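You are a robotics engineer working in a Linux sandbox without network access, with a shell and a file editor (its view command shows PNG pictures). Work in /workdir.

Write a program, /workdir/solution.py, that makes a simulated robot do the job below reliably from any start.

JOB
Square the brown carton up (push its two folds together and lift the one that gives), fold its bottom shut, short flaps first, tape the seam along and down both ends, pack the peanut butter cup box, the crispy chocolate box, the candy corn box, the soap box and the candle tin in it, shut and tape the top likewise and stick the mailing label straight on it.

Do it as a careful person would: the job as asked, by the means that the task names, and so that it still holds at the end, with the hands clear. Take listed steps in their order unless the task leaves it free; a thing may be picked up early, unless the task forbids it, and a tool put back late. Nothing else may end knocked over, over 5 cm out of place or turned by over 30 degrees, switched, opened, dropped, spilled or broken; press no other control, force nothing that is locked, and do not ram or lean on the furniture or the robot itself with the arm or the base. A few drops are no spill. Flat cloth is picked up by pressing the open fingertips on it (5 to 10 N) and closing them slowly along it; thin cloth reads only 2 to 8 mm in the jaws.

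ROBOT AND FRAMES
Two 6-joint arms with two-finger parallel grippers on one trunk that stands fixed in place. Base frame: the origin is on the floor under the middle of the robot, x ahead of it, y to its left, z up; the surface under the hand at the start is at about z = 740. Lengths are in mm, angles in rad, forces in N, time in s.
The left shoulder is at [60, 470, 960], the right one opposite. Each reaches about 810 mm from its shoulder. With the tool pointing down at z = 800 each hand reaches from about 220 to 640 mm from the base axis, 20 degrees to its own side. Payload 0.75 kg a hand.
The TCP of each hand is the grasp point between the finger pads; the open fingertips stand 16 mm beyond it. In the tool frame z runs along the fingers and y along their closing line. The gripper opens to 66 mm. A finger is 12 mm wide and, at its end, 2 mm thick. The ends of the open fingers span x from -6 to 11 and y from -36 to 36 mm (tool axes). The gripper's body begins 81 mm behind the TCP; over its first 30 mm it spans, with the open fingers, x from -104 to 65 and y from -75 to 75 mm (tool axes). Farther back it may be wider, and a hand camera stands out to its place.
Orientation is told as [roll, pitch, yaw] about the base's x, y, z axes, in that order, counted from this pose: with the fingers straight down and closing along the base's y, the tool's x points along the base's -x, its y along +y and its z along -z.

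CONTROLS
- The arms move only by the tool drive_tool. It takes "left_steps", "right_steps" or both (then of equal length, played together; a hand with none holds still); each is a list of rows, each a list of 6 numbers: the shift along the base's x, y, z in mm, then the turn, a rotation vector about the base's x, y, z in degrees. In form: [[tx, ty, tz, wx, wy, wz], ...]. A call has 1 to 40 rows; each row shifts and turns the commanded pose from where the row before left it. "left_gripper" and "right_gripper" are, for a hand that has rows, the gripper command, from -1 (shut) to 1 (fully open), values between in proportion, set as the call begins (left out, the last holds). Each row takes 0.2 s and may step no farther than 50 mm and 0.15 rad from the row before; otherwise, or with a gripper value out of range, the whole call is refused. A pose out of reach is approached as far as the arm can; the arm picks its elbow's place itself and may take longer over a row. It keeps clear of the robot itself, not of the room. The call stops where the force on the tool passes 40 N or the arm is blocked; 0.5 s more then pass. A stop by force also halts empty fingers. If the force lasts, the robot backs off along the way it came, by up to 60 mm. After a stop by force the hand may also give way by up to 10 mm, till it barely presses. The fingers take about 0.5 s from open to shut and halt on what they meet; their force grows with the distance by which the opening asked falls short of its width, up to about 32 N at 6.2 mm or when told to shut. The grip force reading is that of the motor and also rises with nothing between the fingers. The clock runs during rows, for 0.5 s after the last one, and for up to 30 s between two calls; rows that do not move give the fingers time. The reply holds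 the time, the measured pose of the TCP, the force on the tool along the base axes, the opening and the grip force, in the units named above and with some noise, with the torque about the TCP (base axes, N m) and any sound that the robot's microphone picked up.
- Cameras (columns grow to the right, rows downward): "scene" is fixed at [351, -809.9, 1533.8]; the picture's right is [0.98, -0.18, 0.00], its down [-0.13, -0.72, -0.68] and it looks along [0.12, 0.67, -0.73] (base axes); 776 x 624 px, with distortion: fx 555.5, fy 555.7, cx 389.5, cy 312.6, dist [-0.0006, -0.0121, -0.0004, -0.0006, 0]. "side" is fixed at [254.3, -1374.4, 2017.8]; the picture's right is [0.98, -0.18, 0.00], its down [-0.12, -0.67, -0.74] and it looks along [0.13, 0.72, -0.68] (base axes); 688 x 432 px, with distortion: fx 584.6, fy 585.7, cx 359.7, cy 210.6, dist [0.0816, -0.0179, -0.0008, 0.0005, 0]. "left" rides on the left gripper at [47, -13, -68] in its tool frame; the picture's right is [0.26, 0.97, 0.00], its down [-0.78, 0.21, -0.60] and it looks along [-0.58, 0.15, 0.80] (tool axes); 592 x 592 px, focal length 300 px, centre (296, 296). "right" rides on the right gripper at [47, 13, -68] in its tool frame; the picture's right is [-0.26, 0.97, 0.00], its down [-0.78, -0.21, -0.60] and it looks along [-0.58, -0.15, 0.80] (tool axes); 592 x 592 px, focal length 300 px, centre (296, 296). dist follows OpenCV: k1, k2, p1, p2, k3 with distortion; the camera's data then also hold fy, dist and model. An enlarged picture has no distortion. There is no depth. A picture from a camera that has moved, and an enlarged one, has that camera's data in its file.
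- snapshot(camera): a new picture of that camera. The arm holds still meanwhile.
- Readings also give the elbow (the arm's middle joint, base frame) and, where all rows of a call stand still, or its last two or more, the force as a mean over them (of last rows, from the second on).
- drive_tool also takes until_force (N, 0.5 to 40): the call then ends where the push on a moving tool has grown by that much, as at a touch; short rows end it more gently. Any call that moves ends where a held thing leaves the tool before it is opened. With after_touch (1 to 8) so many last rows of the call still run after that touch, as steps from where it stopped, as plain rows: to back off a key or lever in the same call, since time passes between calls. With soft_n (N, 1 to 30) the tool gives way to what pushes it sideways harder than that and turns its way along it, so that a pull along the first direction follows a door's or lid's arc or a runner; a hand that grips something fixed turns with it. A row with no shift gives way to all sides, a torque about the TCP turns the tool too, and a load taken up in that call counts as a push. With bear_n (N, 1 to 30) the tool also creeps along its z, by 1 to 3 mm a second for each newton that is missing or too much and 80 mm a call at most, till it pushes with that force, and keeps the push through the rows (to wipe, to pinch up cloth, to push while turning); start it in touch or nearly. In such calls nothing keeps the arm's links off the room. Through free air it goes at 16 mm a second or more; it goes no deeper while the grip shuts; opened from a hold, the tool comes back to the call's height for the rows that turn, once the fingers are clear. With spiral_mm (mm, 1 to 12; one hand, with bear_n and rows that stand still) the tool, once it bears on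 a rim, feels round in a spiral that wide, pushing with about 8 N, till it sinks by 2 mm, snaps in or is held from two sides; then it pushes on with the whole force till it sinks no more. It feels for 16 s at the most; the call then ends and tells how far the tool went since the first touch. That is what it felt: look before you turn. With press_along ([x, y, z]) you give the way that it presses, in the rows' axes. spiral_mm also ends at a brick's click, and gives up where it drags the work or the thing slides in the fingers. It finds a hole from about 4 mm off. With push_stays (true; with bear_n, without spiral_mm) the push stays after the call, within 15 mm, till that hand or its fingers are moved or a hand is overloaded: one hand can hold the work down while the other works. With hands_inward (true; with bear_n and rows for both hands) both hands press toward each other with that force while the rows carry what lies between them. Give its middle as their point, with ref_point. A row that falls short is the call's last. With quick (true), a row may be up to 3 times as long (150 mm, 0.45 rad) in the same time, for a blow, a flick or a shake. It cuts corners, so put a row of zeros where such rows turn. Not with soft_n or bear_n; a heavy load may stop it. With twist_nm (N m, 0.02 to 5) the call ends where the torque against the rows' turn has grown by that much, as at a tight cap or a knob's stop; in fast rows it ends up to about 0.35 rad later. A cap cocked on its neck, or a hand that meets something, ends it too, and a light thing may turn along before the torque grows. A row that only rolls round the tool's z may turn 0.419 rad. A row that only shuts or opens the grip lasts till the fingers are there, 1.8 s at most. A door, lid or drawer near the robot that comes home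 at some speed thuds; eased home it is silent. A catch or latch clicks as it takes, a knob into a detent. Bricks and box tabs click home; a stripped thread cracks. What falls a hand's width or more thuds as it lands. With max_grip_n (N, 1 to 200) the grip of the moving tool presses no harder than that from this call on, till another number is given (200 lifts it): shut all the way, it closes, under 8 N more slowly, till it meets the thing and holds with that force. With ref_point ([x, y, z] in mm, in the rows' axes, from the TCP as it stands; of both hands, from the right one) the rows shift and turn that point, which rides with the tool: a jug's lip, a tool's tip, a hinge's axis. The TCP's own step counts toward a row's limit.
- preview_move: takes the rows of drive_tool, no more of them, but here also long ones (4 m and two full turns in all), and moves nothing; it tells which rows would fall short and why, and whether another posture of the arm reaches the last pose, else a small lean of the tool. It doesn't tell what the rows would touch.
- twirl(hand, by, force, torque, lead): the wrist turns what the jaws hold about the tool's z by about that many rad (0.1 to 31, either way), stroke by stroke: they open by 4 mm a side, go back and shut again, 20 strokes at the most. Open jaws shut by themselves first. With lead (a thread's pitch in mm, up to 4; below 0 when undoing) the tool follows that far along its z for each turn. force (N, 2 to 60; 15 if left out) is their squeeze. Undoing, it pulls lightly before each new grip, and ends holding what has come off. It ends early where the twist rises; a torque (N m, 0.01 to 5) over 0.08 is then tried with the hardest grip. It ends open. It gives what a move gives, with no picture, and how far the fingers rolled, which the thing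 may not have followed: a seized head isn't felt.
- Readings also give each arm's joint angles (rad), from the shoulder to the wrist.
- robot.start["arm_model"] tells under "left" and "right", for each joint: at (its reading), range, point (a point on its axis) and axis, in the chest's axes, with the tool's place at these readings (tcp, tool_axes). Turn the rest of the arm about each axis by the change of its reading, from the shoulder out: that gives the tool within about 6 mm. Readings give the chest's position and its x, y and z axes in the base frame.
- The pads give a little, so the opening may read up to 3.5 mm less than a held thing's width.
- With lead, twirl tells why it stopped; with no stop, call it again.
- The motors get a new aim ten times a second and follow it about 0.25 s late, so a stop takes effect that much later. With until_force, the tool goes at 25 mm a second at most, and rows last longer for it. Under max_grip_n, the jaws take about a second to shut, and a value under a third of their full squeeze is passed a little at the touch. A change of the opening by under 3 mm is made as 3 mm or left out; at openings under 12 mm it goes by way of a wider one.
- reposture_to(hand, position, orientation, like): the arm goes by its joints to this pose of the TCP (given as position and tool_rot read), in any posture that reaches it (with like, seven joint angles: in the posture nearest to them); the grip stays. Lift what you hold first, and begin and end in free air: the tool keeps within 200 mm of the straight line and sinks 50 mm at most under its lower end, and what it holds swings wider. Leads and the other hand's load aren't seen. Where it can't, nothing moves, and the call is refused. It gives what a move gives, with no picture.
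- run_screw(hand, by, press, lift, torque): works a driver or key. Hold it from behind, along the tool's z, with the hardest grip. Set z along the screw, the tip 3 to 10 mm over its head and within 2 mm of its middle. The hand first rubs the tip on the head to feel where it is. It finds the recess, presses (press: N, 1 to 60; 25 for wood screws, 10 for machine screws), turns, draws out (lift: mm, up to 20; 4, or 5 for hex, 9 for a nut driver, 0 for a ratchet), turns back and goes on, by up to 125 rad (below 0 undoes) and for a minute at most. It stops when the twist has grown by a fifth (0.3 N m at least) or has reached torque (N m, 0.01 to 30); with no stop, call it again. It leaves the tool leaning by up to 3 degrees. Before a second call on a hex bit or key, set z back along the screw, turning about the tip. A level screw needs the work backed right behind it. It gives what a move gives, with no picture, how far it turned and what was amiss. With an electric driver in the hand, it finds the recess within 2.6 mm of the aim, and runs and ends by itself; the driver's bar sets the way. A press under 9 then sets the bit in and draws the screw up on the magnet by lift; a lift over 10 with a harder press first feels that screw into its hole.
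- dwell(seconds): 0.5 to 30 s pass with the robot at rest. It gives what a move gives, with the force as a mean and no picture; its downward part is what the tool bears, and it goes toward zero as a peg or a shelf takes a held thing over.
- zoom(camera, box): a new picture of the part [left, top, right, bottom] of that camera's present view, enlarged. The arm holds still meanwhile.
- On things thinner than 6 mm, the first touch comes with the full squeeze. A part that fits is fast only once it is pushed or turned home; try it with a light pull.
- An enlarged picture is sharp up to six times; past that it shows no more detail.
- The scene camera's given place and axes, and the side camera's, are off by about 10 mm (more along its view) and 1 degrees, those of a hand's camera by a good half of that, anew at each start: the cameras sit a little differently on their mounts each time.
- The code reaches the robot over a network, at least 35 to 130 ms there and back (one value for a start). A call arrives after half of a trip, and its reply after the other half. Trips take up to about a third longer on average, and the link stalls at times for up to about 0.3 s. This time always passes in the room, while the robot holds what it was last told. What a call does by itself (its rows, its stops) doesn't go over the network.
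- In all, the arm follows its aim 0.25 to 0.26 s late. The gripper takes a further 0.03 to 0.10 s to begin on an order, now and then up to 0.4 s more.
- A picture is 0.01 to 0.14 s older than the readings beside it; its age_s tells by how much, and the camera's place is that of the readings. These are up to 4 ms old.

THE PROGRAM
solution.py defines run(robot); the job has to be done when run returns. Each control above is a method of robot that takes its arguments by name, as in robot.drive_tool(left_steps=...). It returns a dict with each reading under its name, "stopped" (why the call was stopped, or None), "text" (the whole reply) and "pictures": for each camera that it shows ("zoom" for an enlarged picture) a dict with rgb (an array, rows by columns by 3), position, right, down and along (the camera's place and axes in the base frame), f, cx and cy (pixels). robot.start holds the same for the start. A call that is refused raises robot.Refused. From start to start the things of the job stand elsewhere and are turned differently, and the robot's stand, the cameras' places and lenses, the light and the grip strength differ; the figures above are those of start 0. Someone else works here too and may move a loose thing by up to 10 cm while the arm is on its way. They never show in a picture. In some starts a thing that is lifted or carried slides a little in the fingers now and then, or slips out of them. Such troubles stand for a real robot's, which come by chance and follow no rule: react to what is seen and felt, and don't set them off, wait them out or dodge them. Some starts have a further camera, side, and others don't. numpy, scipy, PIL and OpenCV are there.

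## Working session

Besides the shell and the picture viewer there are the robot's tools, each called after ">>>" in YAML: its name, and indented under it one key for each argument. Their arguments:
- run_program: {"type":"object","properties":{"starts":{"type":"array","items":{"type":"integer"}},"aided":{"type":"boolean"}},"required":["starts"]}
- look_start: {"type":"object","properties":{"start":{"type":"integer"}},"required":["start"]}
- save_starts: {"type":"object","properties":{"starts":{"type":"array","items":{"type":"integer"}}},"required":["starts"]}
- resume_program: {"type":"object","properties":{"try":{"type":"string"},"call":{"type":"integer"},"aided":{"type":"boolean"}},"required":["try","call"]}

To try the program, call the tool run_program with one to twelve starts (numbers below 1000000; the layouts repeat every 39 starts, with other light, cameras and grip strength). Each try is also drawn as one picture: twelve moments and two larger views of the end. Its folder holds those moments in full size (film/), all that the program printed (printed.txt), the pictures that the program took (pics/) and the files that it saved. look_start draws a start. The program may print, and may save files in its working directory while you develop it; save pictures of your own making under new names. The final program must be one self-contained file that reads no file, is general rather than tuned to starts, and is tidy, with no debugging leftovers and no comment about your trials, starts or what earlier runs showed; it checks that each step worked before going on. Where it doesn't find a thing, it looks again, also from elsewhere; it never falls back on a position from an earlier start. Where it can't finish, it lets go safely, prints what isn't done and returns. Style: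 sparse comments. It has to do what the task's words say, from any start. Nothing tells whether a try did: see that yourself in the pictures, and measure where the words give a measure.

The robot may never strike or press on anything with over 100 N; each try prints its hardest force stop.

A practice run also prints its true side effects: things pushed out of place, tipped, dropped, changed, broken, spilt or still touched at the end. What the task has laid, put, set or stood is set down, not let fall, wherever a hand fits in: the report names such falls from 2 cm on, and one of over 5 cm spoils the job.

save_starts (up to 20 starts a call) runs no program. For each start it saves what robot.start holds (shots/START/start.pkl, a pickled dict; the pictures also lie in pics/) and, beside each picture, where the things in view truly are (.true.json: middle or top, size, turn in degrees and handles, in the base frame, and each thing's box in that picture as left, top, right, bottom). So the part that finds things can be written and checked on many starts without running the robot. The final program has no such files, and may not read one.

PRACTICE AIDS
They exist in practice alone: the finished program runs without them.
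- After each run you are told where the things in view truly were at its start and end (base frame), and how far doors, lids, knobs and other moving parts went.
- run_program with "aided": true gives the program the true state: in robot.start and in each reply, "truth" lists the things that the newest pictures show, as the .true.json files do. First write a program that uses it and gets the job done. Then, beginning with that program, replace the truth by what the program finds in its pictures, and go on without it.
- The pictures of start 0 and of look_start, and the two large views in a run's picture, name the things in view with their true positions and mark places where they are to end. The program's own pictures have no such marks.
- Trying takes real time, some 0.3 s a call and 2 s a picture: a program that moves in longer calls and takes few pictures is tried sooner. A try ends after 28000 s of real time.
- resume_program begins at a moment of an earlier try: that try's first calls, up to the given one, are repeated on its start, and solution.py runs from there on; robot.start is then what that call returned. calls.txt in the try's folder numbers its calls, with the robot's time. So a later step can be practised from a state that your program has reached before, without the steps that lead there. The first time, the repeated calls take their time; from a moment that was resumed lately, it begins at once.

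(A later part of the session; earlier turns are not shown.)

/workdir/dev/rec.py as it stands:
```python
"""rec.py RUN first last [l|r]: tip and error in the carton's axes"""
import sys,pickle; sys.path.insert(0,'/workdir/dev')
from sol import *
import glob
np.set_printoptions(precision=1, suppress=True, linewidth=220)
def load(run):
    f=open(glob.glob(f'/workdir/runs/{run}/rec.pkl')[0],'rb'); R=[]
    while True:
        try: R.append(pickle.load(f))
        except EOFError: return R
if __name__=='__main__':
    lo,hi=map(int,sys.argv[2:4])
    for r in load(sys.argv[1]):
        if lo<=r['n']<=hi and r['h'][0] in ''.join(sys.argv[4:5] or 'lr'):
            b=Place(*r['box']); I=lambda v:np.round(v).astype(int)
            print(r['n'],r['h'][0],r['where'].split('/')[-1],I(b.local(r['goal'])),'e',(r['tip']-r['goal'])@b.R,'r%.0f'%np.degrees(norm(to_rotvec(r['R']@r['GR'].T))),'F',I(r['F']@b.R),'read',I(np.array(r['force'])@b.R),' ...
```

>>> run_program:
  starts: [238,236,199,237,120,134]
  aided: true

```text
start 238: the program ran to its end; ended at 153 s after 88 calls; force stops 0; side effects: none; picture: runs/129_start238/film.png
truly, at the start (base frame, mm): brown carton middle [389.0, 125.0, 742.0], turned -90.0 degrees; peanut butter cup box middle [398.0, 327.0, 760.0], turned 178.0 degrees; brown carton inside top [344.0, 125.0, 828.0], turned -90.0 degrees; crispy chocolate box middle [400.0, 420.0, 759.0], turned -180.0 degrees; candy corn box middle [533.0, 323.0, 761.0], turned 175.0 degrees; soap box middle [530.0, 416.0, 761.0], turned 178.0 degrees; candle tin middle [622.0, 375.0, 764.0], turned 88.0 degrees; mailing label middle [414.0, -419.0, 821.0], turned -90.0 degrees; brown carton back bottom flap middle [295.0, -45.0, 752.0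], turned to 0.0 degrees (shut 90.0, open 0.0); brown carton right bottom flap middle [299.0, -80.0, 745.0], turned to -0.0 degrees (shut 90.0, open 0.0); brown carton back wall middle [389.0, -45.0, 752.0], turned to 178.0 degrees (shut 90.0, open 0.0); treat board middle [494.0, 369.0, 743.0], turned 88.0 degrees; brown carton front bottom flap middle [295.0, 125.0, 742.0], turned to 0.0 degrees (shut 90.0, open 0.0); brown carton right wall middle [389.0, -80.0, 745.0], turned to 2.0 degrees (shut 90.0, open 0.0); brown carton left bottom flap middle [299.0, 160.0, 749.0], turned to 0.0 degrees (shut 90.0, open 0.0); brown carton left wall middle [389.0, 160.0, 749.0], turned to 2.0 degrees (shut 90.0, open 0.0)
truly, at the end (base frame, mm): brown carton middle [427.0, -10.0, 742.0], turned -75.0 degrees; peanut butter cup box middle [409.0, 331.0, 760.0], turned 158.0 degrees; brown carton inside top [384.0, -22.0, 828.0], turned -75.0 degrees; crispy chocolate box middle [400.0, 420.0, 759.0], turned -180.0 degrees; candy corn box middle [533.0, 323.0, 761.0], turned 175.0 degrees; soap box middle [530.0, 416.0, 761.0], turned 178.0 degrees; candle tin middle [622.0, 375.0, 764.0], turned 88.0 degrees; mailing label middle [414.0, -419.0, 821.0], turned -90.0 degrees; brown carton back bottom flap middle [335.0, -28.0, 915.0], turned to 0.0 degrees (shut 90.0, open 0.0); brown carton back wall middle [425.0, -3.0, 915.0], turned to 87.6 degrees (shut 90.0, open 0.0); brown carton right bottom flap middle [371.0, -148.0, 828.0], turned to 0.0 degrees (shut 90.0, open 0.0); brown carton left wall middle [395.0, 111.0, 829.0], turned to 92.4 degrees (shut 90.0, open 0.0); brown carton right wall middle [458.0, -125.0, 829.0], turned to 92.4 degrees (shut 90.0, open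 0.0); brown carton left bottom flap middle [308.0, 87.0, 829.0], turned to 0.0 degrees (shut 90.0, open 0.0); brown carton back top flap middle [516.0, 21.0, 915.0], turned to 0.0 degrees (shut 90.0, open 0.0); brown carton left top flap middle [481.0, 134.0, 829.0], turned to 0.0 degrees (shut 90.0, open 0.0)
truly, parts that move: brown carton back bottom flap turns from 90 (shut) to 0 (open) degrees: 0 at the start, 0 to 0 on the way, 0 at the end; brown carton right bottom flap turns from 90 (shut) to 0 (open) degrees: -0 at the start, -0 to -0 on the way, 0 at the end; brown carton back wall turns from 90 (shut) to 0 (open) degrees: 178 at the start, 45 to 178 on the way, 87.6 at the end; brown carton front bottom flap turns from 90 (shut) to 0 (open) degrees: 0 at the start, 0 to 0.3 on the way, 0.3 at the end; brown carton right wall turns from 90 (shut) to 0 (open) degrees: 2 at the start, 2 to 135 on the way, 92.4 at the end; brown carton left bottom flap turns from 90 (shut) to 0 (open) degrees: 0 at the start, 0 to 0 on the way, 0 at the end; brown carton left wall turns from 90 (shut) to 0 (open) degrees: 2 at the start, 2 to 135 on the way, 92.4 at the end; brown carton left top flap turns from 90 (shut) to 0 (open) degrees: 0 at the start, 0 to 0 on the way, 0 at the end

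start 236: the program ran to its end; ended at 174 s after 101 calls; force stops 0; side effects: none; picture: runs/129_start236/film.png
truly, at the start (base frame, mm): brown carton middle [442.0, 1.0, 742.0], turned -102.0 degrees; peanut butter cup box middle [337.0, 436.0, 760.0], turned 96.0 degrees; brown carton inside top [399.0, 10.0, 828.0], turned -102.0 degrees; crispy chocolate box middle [430.0, 445.0, 759.0], turned 98.0 degrees; candy corn box middle [350.0, 302.0, 761.0], turned 93.0 degrees; soap box middle [442.0, 316.0, 761.0], turned 96.0 degrees; candle tin middle [413.0, 219.0, 764.0], turned 6.0 degrees; mailing label middle [490.0, -537.0, 821.0], turned -79.0 degrees; brown carton back bottom flap middle [314.0, -145.0, 752.0], turned to 0.0 degrees (shut 90.0, open 0.0); brown carton front bottom flap middle [351.0, 21.0, 742.0], turned to 0.0 degrees (shut 90.0, open 0.0); brown carton back wall middle [406.0, -165.0, 752.0], turned to 178.0 degrees (shut 90.0, open 0.0); brown carton left bottom flap middle [362.0, 54.0, 749.0], turned to 0.0 degrees (shut 90.0, open 0.0); brown carton right bottom flap middle [311.0, -181.0, 745.0], turned to -0.0 degrees (shut 90.0, open 0.0); brown carton left wall middle [450.0, 35.0, 749.0], turned to 2.0 degrees (shut 90.0, open 0.0); brown carton right wall middle [399.0, -200.0, 745.0], turned to 2.0 degrees (shut 90.0, open 0.0); brown carton back top flap middle [498.0, -185.0, 752.0], turned to 0.0 degrees (shut 90.0, open 0.0)
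truly, at the end (base frame, mm): brown carton middle [403.0, -100.0, 742.0], turned -89.0 degrees; peanut butter cup box middle [337.0, 436.0, 760.0], turned 96.0 degrees; brown carton inside top [359.0, -101.0, 828.0], turned -89.0 degrees; crispy chocolate box middle [430.0, 445.0, 759.0], turned 98.0 degrees; candy corn box middle [350.0, 302.0, 761.0], turned 93.0 degrees; soap box middle [442.0, 316.0, 761.0], turned 96.0 degrees; candle tin middle [546.0, 211.0, 758.0], turned -36.0 degrees; mailing label middle [490.0, -537.0, 821.0], turned -79.0 degrees; brown carton back bottom flap middle [309.0, -95.0, 915.0], turned to 0.0 degrees (shut 90.0, open 0.0); brown carton back wall middle [403.0, -93.0, 915.0], turned to 87.7 degrees (shut 90.0, open 0.0); brown carton right bottom flap middle [316.0, -220.0, 828.0], turned to 0.0 degrees (shut 90.0, open 0.0); brown carton left wall middle [401.0, 25.0, 829.0], turned to 92.3 degrees (shut 90.0, open 0.0); brown carton right wall middle [406.0, -219.0, 829.0], turned to 92.3 degrees (shut 90.0, open 0.0); brown carton left bottom flap middle [311.0, 23.0, 829.0], turned to 0.0 degrees (shut 90.0, open 0.0); brown carton back top flap middle [497.0, -91.0, 915.0], turned to 0.0 degrees (shut 90.0, open 0.0); brown carton left top flap middle [491.0, 27.0, 829.0], turned to 0.0 degrees (shut 90.0, open 0.0)
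truly, parts that move: brown carton back bottom flap turns from 90 (shut) to 0 (open) degrees: 0 at the start, 0 to 0 on the way, 0 at the end; brown carton front bottom flap turns from 90 (shut) to 0 (open) degrees: 0 at the start, 0 to 0.1 on the way, 0.1 at the end; brown carton back wall turns from 90 (shut) to 0 (open) degrees: 178 at the start, 45 to 178 on the way, 87.7 at the end; brown carton left bottom flap turns from 90 (shut) to 0 (open) degrees: 0 at the start, 0 to 0 on the way, 0 at the end; brown carton right bottom flap turns from 90 (shut) to 0 (open) degrees: -0 at the start, -0 to -0 on the way, 0 at the end; brown carton left wall turns from 90 (shut) to 0 (open) degrees: 2 at the start, 2 to 135 on the way, 92.3 at the end; brown carton right wall turns from 90 (shut) to 0 (open) degrees: 2 at the start, 2 to 135 on the way, 92.3 at the end; brown carton back top flap turns from 90 (shut) to 0 (open) degrees: 0 at the start, 0 to 0 on the way, 0 at the end

start 199: the program ran to its end; ended at 152 s after 85 calls; force stops 0; side effects: none; picture: runs/129_start199/film.png
truly, at the start (base frame, mm): brown carton middle [389.0, 125.0, 742.0], turned -90.0 degrees; peanut butter cup box middle [398.0, 327.0, 760.0], turned 178.0 degrees; brown carton inside top [344.0, 125.0, 828.0], turned -90.0 degrees; crispy chocolate box middle [400.0, 420.0, 759.0], turned -180.0 degrees; candy corn box middle [533.0, 323.0, 761.0], turned 175.0 degrees; soap box middle [530.0, 416.0, 761.0], turned 178.0 degrees; candle tin middle [622.0, 376.0, 764.0], turned 88.0 degrees; mailing label middle [414.0, -419.0, 821.0], turned -90.0 degrees; brown carton back wall middle [389.0, -45.0, 752.0], turned to 178.0 degrees (shut 90.0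, open 0.0); brown carton back bottom flap middle [295.0, -45.0, 752.0], turned to 0.0 degrees (shut 90.0, open 0.0); brown carton back top flap middle [483.0, -45.0, 752.0], turned to 0.0 degrees (shut 90.0, open 0.0); brown carton front bottom flap middle [295.0, 125.0, 742.0], turned to 0.0 degrees (shut 90.0, open 0.0); brown carton left wall middle [389.0, 160.0, 749.0], turned to 2.0 degrees (shut 90.0, open 0.0); brown carton left bottom flap middle [299.0, 160.0, 749.0], turned to 0.0 degrees (shut 90.0, open 0.0); treat board middle [494.0, 369.0, 743.0], turned 88.0 degrees; brown carton front top flap middle [483.0, 125.0, 742.0], turned to 0.0 degrees (shut 90.0, open 0.0)
truly, at the end (base frame, mm): brown carton middle [423.0, -12.0, 742.0], turned -77.0 degrees; peanut butter cup box middle [408.0, 331.0, 760.0], turned 158.0 degrees; brown carton inside top [380.0, -22.0, 828.0], turned -77.0 degrees; crispy chocolate box middle [400.0, 421.0, 759.0], turned -180.0 degrees; candy corn box middle [533.0, 324.0, 761.0], turned 175.0 degrees; soap box middle [530.0, 417.0, 761.0], turned 178.0 degrees; candle tin middle [622.0, 376.0, 764.0], turned 88.0 degrees; mailing label middle [414.0, -419.0, 821.0], turned -90.0 degrees; brown carton back bottom flap middle [330.0, -26.0, 915.0], turned to 0.0 degrees (shut 90.0, open 0.0); brown carton back wall middle [422.0, -5.0, 915.0], turned to 87.6 degrees (shut 90.0, open 0.0); brown carton right bottom flap middle [362.0, -148.0, 828.0], turned to 0.0 degrees (shut 90.0, open 0.0); brown carton left wall middle [396.0, 110.0, 829.0], turned to 92.4 degrees (shut 90.0, open 0.0); brown carton right wall middle [450.0, -128.0, 829.0], turned to 92.4 degrees (shut 90.0, open 0.0); brown carton left bottom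 flap middle [308.0, 90.0, 829.0], turned to 0.0 degrees (shut 90.0, open 0.0); brown carton back top flap middle [513.0, 15.0, 915.0], turned to 0.0 degrees (shut 90.0, open 0.0); brown carton left top flap middle [483.0, 130.0, 829.0], turned to 0.0 degrees (shut 90.0, open 0.0)
truly, parts that move: brown carton back wall turns from 90 (shut) to 0 (open) degrees: 178 at the start, 45 to 178 on the way, 87.6 at the end; brown carton back bottom flap turns from 90 (shut) to 0 (open) degrees: 0 at the start, 0 to 0 on the way, 0 at the end; brown carton back top flap turns from 90 (shut) to 0 (open) degrees: 0 at the start, 0 to 0 on the way, 0 at the end; brown carton front bottom flap turns from 90 (shut) to 0 (open) degrees: 0 at the start, 0 to 0.2 on the way, 0.2 at the end; brown carton left wall turns from 90 (shut) to 0 (open) degrees: 2 at the start, 2 to 135 on the way, 92.4 at the end; brown carton left bottom flap turns from 90 (shut) to 0 (open) degrees: 0 at the start, 0 to 0 on the way, 0 at the end; brown carton front top flap turns from 90 (shut) to 0 (open) degrees: 0 at the start, 0 to 0.1 on the way, 0.1 at the end; brown carton left top flap turns from 90 (shut) to 0 (open) degrees: 0 at the start, 0 to 0 on the way, 0 at the end

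start 237: the program ran to its end; ended at 138 s after 73 calls; force stops 0; side effects: none; picture: runs/129_start237/film.png
truly, at the start (base frame, mm): brown carton middle [460.0, 84.0, 742.0], turned -97.0 degrees; peanut butter cup box middle [536.0, 355.0, 760.0], turned -151.0 degrees; brown carton inside top [416.0, 89.0, 829.0], turned -97.0 degrees; crispy chocolate box middle [491.0, 436.0, 759.0], turned -149.0 degrees; candy corn box middle [654.0, 421.0, 761.0], turned -154.0 degrees; soap box middle [604.0, 500.0, 761.0], turned -151.0 degrees; candle tin middle [704.0, 512.0, 764.0], turned 119.0 degrees; mailing label middle [482.0, -419.0, 821.0], turned -88.0 degrees; brown carton back bottom flap middle [347.0, -74.0, 752.0], turned to 0.0 degrees (shut 90.0, open 0.0); brown carton right bottom flap middle [347.0, -109.0, 745.0], turned to -0.0 degrees (shut 90.0, open 0.0); brown carton back wall middle [440.0, -85.0, 752.0], turned to 178.0 degrees (shut 90.0, open 0.0); brown carton right wall middle [436.0, -120.0, 745.0], turned to 2.0 degrees (shut 90.0, open 0.0); brown carton front bottom flap middle [367.0, 95.0, 742.0], turned to 0.0 degrees (shut 90.0, open 0.0); brown carton left bottom flap middle [375.0, 129.0, 749.0], turned to 0.0 degrees (shut 90.0, open 0.0); brown carton left wall middle [464.0, 119.0, 749.0], turned to 2.0 degrees (shut 90.0, open 0.0); brown carton back top flap middle [534.0, -96.0, 752.0], turned to 0.0 degrees (shut 90.0, open 0.0)
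truly, at the end (base frame, mm): brown carton middle [412.0, -24.0, 742.0], turned -90.0 degrees; peanut butter cup box middle [536.0, 355.0, 760.0], turned -151.0 degrees; brown carton inside top [367.0, -24.0, 828.0], turned -90.0 degrees; crispy chocolate box middle [491.0, 436.0, 759.0], turned -149.0 degrees; candy corn box middle [654.0, 421.0, 761.0], turned -154.0 degrees; soap box middle [604.0, 500.0, 761.0], turned -151.0 degrees; candle tin middle [704.0, 512.0, 764.0], turned 119.0 degrees; mailing label middle [482.0, -419.0, 821.0], turned -88.0 degrees; brown carton back bottom flap middle [318.0, -17.0, 915.0], turned to 0.0 degrees (shut 90.0, open 0.0); brown carton back wall middle [412.0, -17.0, 915.0], turned to 87.5 degrees (shut 90.0, open 0.0); brown carton right bottom flap middle [322.0, -143.0, 828.0], turned to 0.1 degrees (shut 90.0, open 0.0); brown carton left bottom flap middle [321.0, 101.0, 829.0], turned to 0.0 degrees (shut 90.0, open 0.0); brown carton right wall middle [412.0, -142.0, 829.0], turned to 92.5 degrees (shut 90.0, open 0.0); brown carton left wall middle [411.0, 101.0, 829.0], turned to 92.5 degrees (shut 90.0, open 0.0); brown carton back top flap middle [505.0, -16.0, 915.0], turned to 0.0 degrees (shut 90.0, open 0.0); brown carton left top flap middle [501.0, 102.0, 829.0], turned to 0.0 degrees (shut 90.0, open 0.0)
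truly, parts that move: brown carton back bottom flap turns from 90 (shut) to 0 (open) degrees: 0 at the start, 0 to 0 on the way, 0 at the end; brown carton right bottom flap turns from 90 (shut) to 0 (open) degrees: -0 at the start, -0 to 0.1 on the way, 0.1 at the end; brown carton back wall turns from 90 (shut) to 0 (open) degrees: 178 at the start, 45 to 178 on the way, 87.5 at the end; brown carton right wall turns from 90 (shut) to 0 (open) degrees: 2 at the start, 2 to 135 on the way, 92.5 at the end; brown carton front bottom flap turns from 90 (shut) to 0 (open) degrees: 0 at the start, 0 to 0.2 on the way, 0.2 at the end; brown carton left bottom flap turns from 90 (shut) to 0 (open) degrees: 0 at the start, 0 to 0 on the way, 0 at the end; brown carton left wall turns from 90 (shut) to 0 (open) degrees: 2 at the start, 2 to 135 on the way, 92.5 at the end; brown carton back top flap turns from 90 (shut) to 0 (open) degrees: 0 at the start, 0 to 0 on the way, 0 at the end

start 120: the program ran to its end; ended at 153 s after 78 calls; force stops 0; side effects: none; picture: runs/129_start120/film.png
truly, at the start (base frame, mm): brown carton middle [460.0, 84.0, 742.0], turned -97.0 degrees; peanut butter cup box middle [536.0, 355.0, 760.0], turned -151.0 degrees; brown carton inside top [416.0, 89.0, 829.0], turned -97.0 degrees; crispy chocolate box middle [491.0, 436.0, 759.0], turned -149.0 degrees; candy corn box middle [654.0, 421.0, 761.0], turned -154.0 degrees; soap box middle [604.0, 500.0, 761.0], turned -151.0 degrees; candle tin middle [704.0, 512.0, 764.0], turned 119.0 degrees; mailing label middle [482.0, -419.0, 821.0], turned -88.0 degrees; brown carton back bottom flap middle [347.0, -74.0, 752.0], turned to 0.0 degrees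 (shut 90.0, open 0.0); brown carton right bottom flap middle [347.0, -109.0, 745.0], turned to -0.0 degrees (shut 90.0, open 0.0); brown carton front bottom flap middle [367.0, 95.0, 742.0], turned to 0.0 degrees (shut 90.0, open 0.0); brown carton back wall middle [440.0, -85.0, 752.0], turned to 178.0 degrees (shut 90.0, open 0.0); brown carton left bottom flap middle [375.0, 129.0, 749.0], turned to 0.0 degrees (shut 90.0, open 0.0); brown carton right wall middle [436.0, -120.0, 745.0], turned to 2.0 degrees (shut 90.0, open 0.0); brown carton left wall middle [464.0, 119.0, 749.0], turned to 2.0 degrees (shut 90.0, open 0.0); brown carton back top flap middle [534.0, -96.0, 752.0], turned to 0.0 degrees (shut 90.0, open 0.0)
truly, at the end (base frame, mm): brown carton middle [414.0, -24.0, 742.0], turned -87.0 degrees; peanut butter cup box middle [536.0, 355.0, 760.0], turned -151.0 degrees; brown carton inside top [370.0, -26.0, 828.0], turned -87.0 degrees; crispy chocolate box middle [491.0, 436.0, 759.0], turned -149.0 degrees; candy corn box middle [654.0, 421.0, 761.0], turned -154.0 degrees; soap box middle [604.0, 500.0, 761.0], turned -151.0 degrees; candle tin middle [704.0, 512.0, 764.0], turned 119.0 degrees; mailing label middle [482.0, -419.0, 821.0], turned -88.0 degrees; brown carton back bottom flap middle [320.0, -21.0, 915.0], turned to 0.0 degrees (shut 90.0, open 0.0); brown carton back wall middle [414.0, -17.0, 915.0], turned to 87.5 degrees (shut 90.0, open 0.0); brown carton right bottom flap middle [330.0, -146.0, 828.0], turned to 0.1 degrees (shut 90.0, open 0.0); brown carton left wall middle [409.0, 101.0, 829.0], turned to 92.5 degrees (shut 90.0, open 0.0); brown carton right wall middle [419.0, -142.0, 829.0], turned to 92.5 degrees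 (shut 90.0, open 0.0); brown carton left bottom flap middle [319.0, 97.0, 829.0], turned to 0.0 degrees (shut 90.0, open 0.0); brown carton back top flap middle [508.0, -12.0, 915.0], turned to 0.0 degrees (shut 90.0, open 0.0); brown carton left top flap middle [499.0, 105.0, 829.0], turned to 0.0 degrees (shut 90.0, open 0.0)
truly, parts that move: brown carton back bottom flap turns from 90 (shut) to 0 (open) degrees: 0 at the start, 0 to 0 on the way, 0 at the end; brown carton right bottom flap turns from 90 (shut) to 0 (open) degrees: -0 at the start, -0 to 0.1 on the way, 0.1 at the end; brown carton front bottom flap turns from 90 (shut) to 0 (open) degrees: 0 at the start, 0 to 0.2 on the way, 0.2 at the end; brown carton back wall turns from 90 (shut) to 0 (open) degrees: 178 at the start, 45 to 178 on the way, 87.5 at the end; brown carton left bottom flap turns from 90 (shut) to 0 (open) degrees: 0 at the start, 0 to 0 on the way, 0 at the end; brown carton right wall turns from 90 (shut) to 0 (open) degrees: 2 at the start, 2 to 135 on the way, 92.5 at the end; brown carton left wall turns from 90 (shut) to 0 (open) degrees: 2 at the start, 2 to 135 on the way, 92.5 at the end; brown carton back top flap turns from 90 (shut) to 0 (open) degrees: 0 at the start, 0 to 0 on the way, 0 at the end

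start 134: the program ran to its end; ended at 138 s after 73 calls; force stops 0; side effects: none; picture: runs/129_start134/film.png
truly, at the start (base frame, mm): brown carton middle [389.0, 75.0, 742.0], turned -90.0 degrees; peanut butter cup box middle [673.0, 384.0, 760.0], turned -30.0 degrees; brown carton inside top [344.0, 75.0, 828.0], turned -90.0 degrees; crispy chocolate box middle [626.0, 304.0, 759.0], turned -28.0 degrees; candy corn box middle [556.0, 452.0, 761.0], turned -33.0 degrees; soap box middle [513.0, 369.0, 761.0], turned -30.0 degrees; candle tin middle [452.0, 449.0, 764.0], turned -120.0 degrees; mailing label middle [414.0, -469.0, 821.0], turned -90.0 degrees; brown carton back wall middle [389.0, -95.0, 752.0], turned to 178.0 degrees (shut 90.0, open 0.0); brown carton back bottom flap middle [295.0, -95.0, 752.0], turned to 0.0 degrees (shut 90.0, open 0.0); brown carton front bottom flap middle [295.0, 75.0, 742.0], turned to 0.0 degrees (shut 90.0, open 0.0); brown carton left wall middle [389.0, 110.0, 749.0], turned to 2.0 degrees (shut 90.0, open 0.0); brown carton left bottom flap middle [299.0, 110.0, 749.0], turned to 0.0 degrees (shut 90.0, open 0.0); brown carton right wall middle [389.0, -130.0, 745.0], turned to 2.0 degrees (shut 90.0, open 0.0); brown carton right bottom flap middle [299.0, -130.0, 745.0], turned to -0.0 degrees (shut 90.0, open 0.0); brown carton back top flap middle [483.0, -95.0, 752.0], turned to 0.0 degrees (shut 90.0, open 0.0)
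truly, at the end (base frame, mm): brown carton middle [420.0, -36.0, 742.0], turned -88.0 degrees; peanut butter cup box middle [673.0, 384.0, 760.0], turned -30.0 degrees; brown carton inside top [375.0, -38.0, 828.0], turned -88.0 degrees; crispy chocolate box middle [626.0, 304.0, 759.0], turned -28.0 degrees; candy corn box middle [556.0, 452.0, 761.0], turned -33.0 degrees; soap box middle [513.0, 369.0, 761.0], turned -30.0 degrees; candle tin middle [452.0, 449.0, 764.0], turned -120.0 degrees; mailing label middle [414.0, -469.0, 821.0], turned -90.0 degrees; brown carton back bottom flap middle [326.0, -32.0, 915.0], turned to 0.0 degrees (shut 90.0, open 0.0); brown carton back wall middle [420.0, -29.0, 915.0], turned to 87.6 degrees (shut 90.0, open 0.0); brown carton right bottom flap middle [333.0, -157.0, 828.0], turned to -0.0 degrees (shut 90.0, open 0.0); brown carton right wall middle [423.0, -155.0, 829.0], turned to 92.4 degrees (shut 90.0, open 0.0); brown carton left wall middle [416.0, 89.0, 829.0], turned to 92.4 degrees (shut 90.0, open 0.0); brown carton left bottom flap middle [327.0, 87.0, 829.0], turned to 0.0 degrees (shut 90.0, open 0.0); brown carton back top flap middle [514.0, -26.0, 915.0], turned to 0.0 degrees (shut 90.0, open 0.0); brown carton left top flap middle [506.0, 92.0, 829.0], turned to 0.0 degrees (shut 90.0, open 0.0)
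truly, parts that move: brown carton back wall turns from 90 (shut) to 0 (open) degrees: 178 at the start, 45 to 178 on the way, 87.6 at the end; brown carton back bottom flap turns from 90 (shut) to 0 (open) degrees: 0 at the start, 0 to 0 on the way, 0 at the end; brown carton front bottom flap turns from 90 (shut) to 0 (open) degrees: 0 at the start, 0 to 0.1 on the way, 0.1 at the end; brown carton left wall turns from 90 (shut) to 0 (open) degrees: 2 at the start, 2 to 135 on the way, 92.4 at the end; brown carton left bottom flap turns from 90 (shut) to 0 (open) degrees: 0 at the start, 0 to 0 on the way, 0 at the end; brown carton right wall turns from 90 (shut) to 0 (open) degrees: 2 at the start, 2 to 135 on the way, 92.4 at the end; brown carton right bottom flap turns from 90 (shut) to 0 (open) degrees: -0 at the start, -0 to -0 on the way, -0 at the end; brown carton back top flap turns from 90 (shut) to 0 (open) degrees: 0 at the start, 0 to 0 on the way, 0 at the end
```

```bash
cd /workdir && ./sm 129 | head -80 && ls v/*.py && git status 2>/dev/null | head -3
```

```text
=== 120 L3
END until 78
=== 134 L17
END until 73
=== 199 L4
END until 85
=== 236 L2
 weak carton s0.36 END until 101
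=== 237 L3
 weak carton s0.36 END until 73
=== 238 L4
END until 88
v/final_v1.py
v/final_v2.py
v/final_v3.py
v/final_v4.py
v/final_v5.py
v/final_v6.py
```

```bash
cd /workdir && ./py dev/rec.py 129_start238 50 75 l | cut -c1-200; diff -r src src_bak_0820
```

```text
51 l pick [ 73 315 941] e [-2.   2.7 -3.1] r1 F [0 0 0] read [0 0 1] o66 
52 l pick [105 271 860] e [-1.7  1.4 -0.4] r0 F [0 0 0] read [-1  1  0] o66 
53 l pick [105 271 800] e [-2.3  0.5 -0.4] r0 F [0 0 0] read [ 1 -1  2] o66 
54 l pick [105 271 800] e [0.5 1.1 0.1] r0 F [0 0 0] read [-2  1  1] o66 
57 l pick [105 271 758] e [ 0.4  1.1 -0.2] r1 F [0 0 0] read [ 0 -1  2] o66 
58 l pick [105 271 758] e [ 0.4  1.1 -1. ] r0 F [0 0 0] read [ 0 -1  5] o51 
59 l pick [105 271 813] e [ 2.6  0.5 -0.7] r0 F [0 0 0] read [ 0 -1 -3] o51 
60 l put_down [116 272 770] e [1.2 1.  0.2] r1 F [0 0 0] read [0 0 0] o51 
61 l put_down [116 272 757] e [0.7 2.  0.2] r1 F [0 0 0] read [0 0 2] o51 
62 l put_down [116 272 757] e [ 0.7  2.  -0.5] r1 F [0 0 0] read [ 0 -1  2] o66 
63 l put_down [116 272 828] e [ 3.   0.8 -1.7] r0 F [0 0 0] read [ 0 -1 -2] o66 
64 l rise [116 272 850] e [ 2.2  1.6 -2. ] r0 F [0 0 0] read [ 0  1 -3] o66 
65 l approach [  0 216 850] e [-0.3  0.4 -1.6] r1 F [0 0 0] read [ 3 -1 -2] o0 
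66 l approach [  0 216 755] e [ 1.6 -0.7 -1.9] r0 F [0 0 0] read [-2  1  2] o0 
67 l approach [  0 216 755] e [-1.3  1.2 -2.5] r1 F [0 0 0] read [ 2 -1 -3] o0 
68 l approach [  0 216 755] e [-0.1  0.2 -0.7] r0 F [0 0 0] read [ 0  0 -3] o0 
69 l push_folds [  0 213 741] e [ 0.9 -0.2  2.1] r0 F [0 0 0] read [-1  2  2] o0 
70 l push_folds [  0 213 741] e [ 0.6 -0.2  0.5] r0 F [0 0 0] read [-2  2  2] o0 
73 l push_folds [  0 212 741] e [ 0.  -0.6  0.5] r0 F [ 0 -4 -1] read [-2  6  2] o0 
74 l push_folds [  0 212 741] e [ 0.4 -1.  -0. ] r0 F [  0 -13  -4] read [-2 20  6] o0 
75 l lift_fold [  0 213 742] e [ 0.9 -2.5 -0.3] r1 F [  0 -10  -2] read [ 1 12 -3] o0 
diff -r src/d_paths.py src_bak_0820/d_paths.py
83c83
< SQUEEZE, NUDGE = ([10, 20, 40, 60, 90, 115], [16, 11, 8, 7, 4.5, 1]), 5
---
> SQUEEZE = [10, 20, 40, 60, 90, 115], [16, 11, 8, 7, 4.5, 1]
diff -r src/f_job.py src_bak_0820/f_job.py
25,29d24
<     def still_views(self, hands=HANDS):
<         """A picture is older than its readings, so the arms first come to rest."""
<         self.wait(0.5)
<         return [self.snapshot(h) for h in hands]
< 
31c26
<         return [view.prepare(self.fingers[view.hand], self.wood[view.hand]) for view in self.still_views(hands)]
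---
>         return [self.snapshot(h).prepare(self.fingers[h], self.wood[h]) for h in hands]
93c88
<             views += self.still_views()
---
>             views += [self.snapshot(h) for h in HANDS]
128c123
<         flat = self.box.moved(0, 85 * cos(first) - 85 + NUDGE)
---
>         flat = self.box.moved(0, 85 * cos(first) - 85)
162,165c157,158
<         """The left fingers would jam if they slid along the table, so the right hand brings the carton to them."""
<         gaps = by_hand(lambda h: 6 - NUDGE * SIDE[h])
<         self.approach(by_hand(lambda h: pose(h, first, gaps[h] + 3, 14, 0)), left_gripper=-1, right_gripper=1)
<         self.move(by_hand(lambda h: pose(h, first, gaps[h], 0, 0)), speed=4)
---
>         self.approach(by_hand(lambda h: pose(h, first, 9, 14, 0)), left_gripper=-1, right_gripper=1)
>         self.move(by_hand(lambda h: pose(h, first, 6, 0, 0)), speed=4)
```

```bash
cd /workdir && (./py dev/sim.py $(seq 0 19) > /tmp/s1.txt 2>&1 &  ./py dev/sim.py $(seq 20 38) > /tmp/s2.txt 2>&1; wait); cut -c1-220 /tmp/s1.txt /tmp/s2.txt | tail -60
```

```text
lay_label@1904:upr label low 20 2:-873 9:-873 13:-875 7:-876 10:-876 0:-876 18:-876
pick@1826:upr l hits card 2 17:2.51 18:-1.28
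pick@1826:upr l jump 1 18:0.32
pick@1832:upr l hits card 4 12:11.7 19:10 18:4.14 17:3.05
pick@1835:upr l hits card 4 12:11.7 19:10 17:3.05 18:2.98
pick@1838:upr l hits card 4 19:10 17:3.05 12:3 18:2.98
reach_for_gun@1668:bot r jump 2 7:0.314 13:0.31
reach_for_gun@1668:upr r jump 2 7:0.314 13:0.31
return_gun@1710:bot l hits carton 20 2:3.21 19:3.21 18:3.21 17:3.21 16:3.21 15:3.21 14:3.21
return_gun@1710:upr l hits carton 20 6:3.21 19:3.21 18:3.21 17:3.21 16:3.21 15:3.21 14:3.21
return_gun@1719:bot g table 20 19:19.6 18:19.6 17:19.6 16:19.6 15:19.6 14:19.6 12:19.6
return_gun@1719:upr g table 20 19:19.6 18:19.6 17:19.6 16:19.6 15:19.6 14:19.6 12:19.6
take_gun@1702:bot g table 1 2:3.53
take_gun@1702:upr g table 1 2:3.53
lay_label@1904:upr label low 19 27:-875 38:-876 20:-876 23:-877 30:-877 29:-877 24:-877
reach_for_gun@1668:bot r jump 2 27:0.312 20:0.306
reach_for_gun@1668:upr r jump 2 27:0.312 20:0.306
return_gun@1710:bot l hits carton 19 38:3.21 37:3.21 36:3.21 35:3.21 34:3.21 33:3.21 32:3.21
return_gun@1710:upr l hits carton 19 38:3.21 37:3.21 36:3.21 35:3.21 34:3.21 33:3.21 32:3.21
return_gun@1714:bot r reach 2 36:592 28:592
return_gun@1719:bot g table 19 38:19.6 37:19.6 36:19.6 35:19.6 34:19.6 33:19.6 32:19.6
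return_gun@1719:upr g table 19 38:19.6 37:19.6 36:19.6 35:19.6 34:19.6 33:19.6 32:19.6
run_tape@1774:bot r reach 2 36:592 28:592
run_tape@1775:bot r reach 2 36:590 28:590
slide_flat@1453:fla r q5 1 22:-0.0829
slide_flat@1455:fla r q5 1 22:-0.0606
slide_flat@1456:fla r q5 1 22:-0.0824
```

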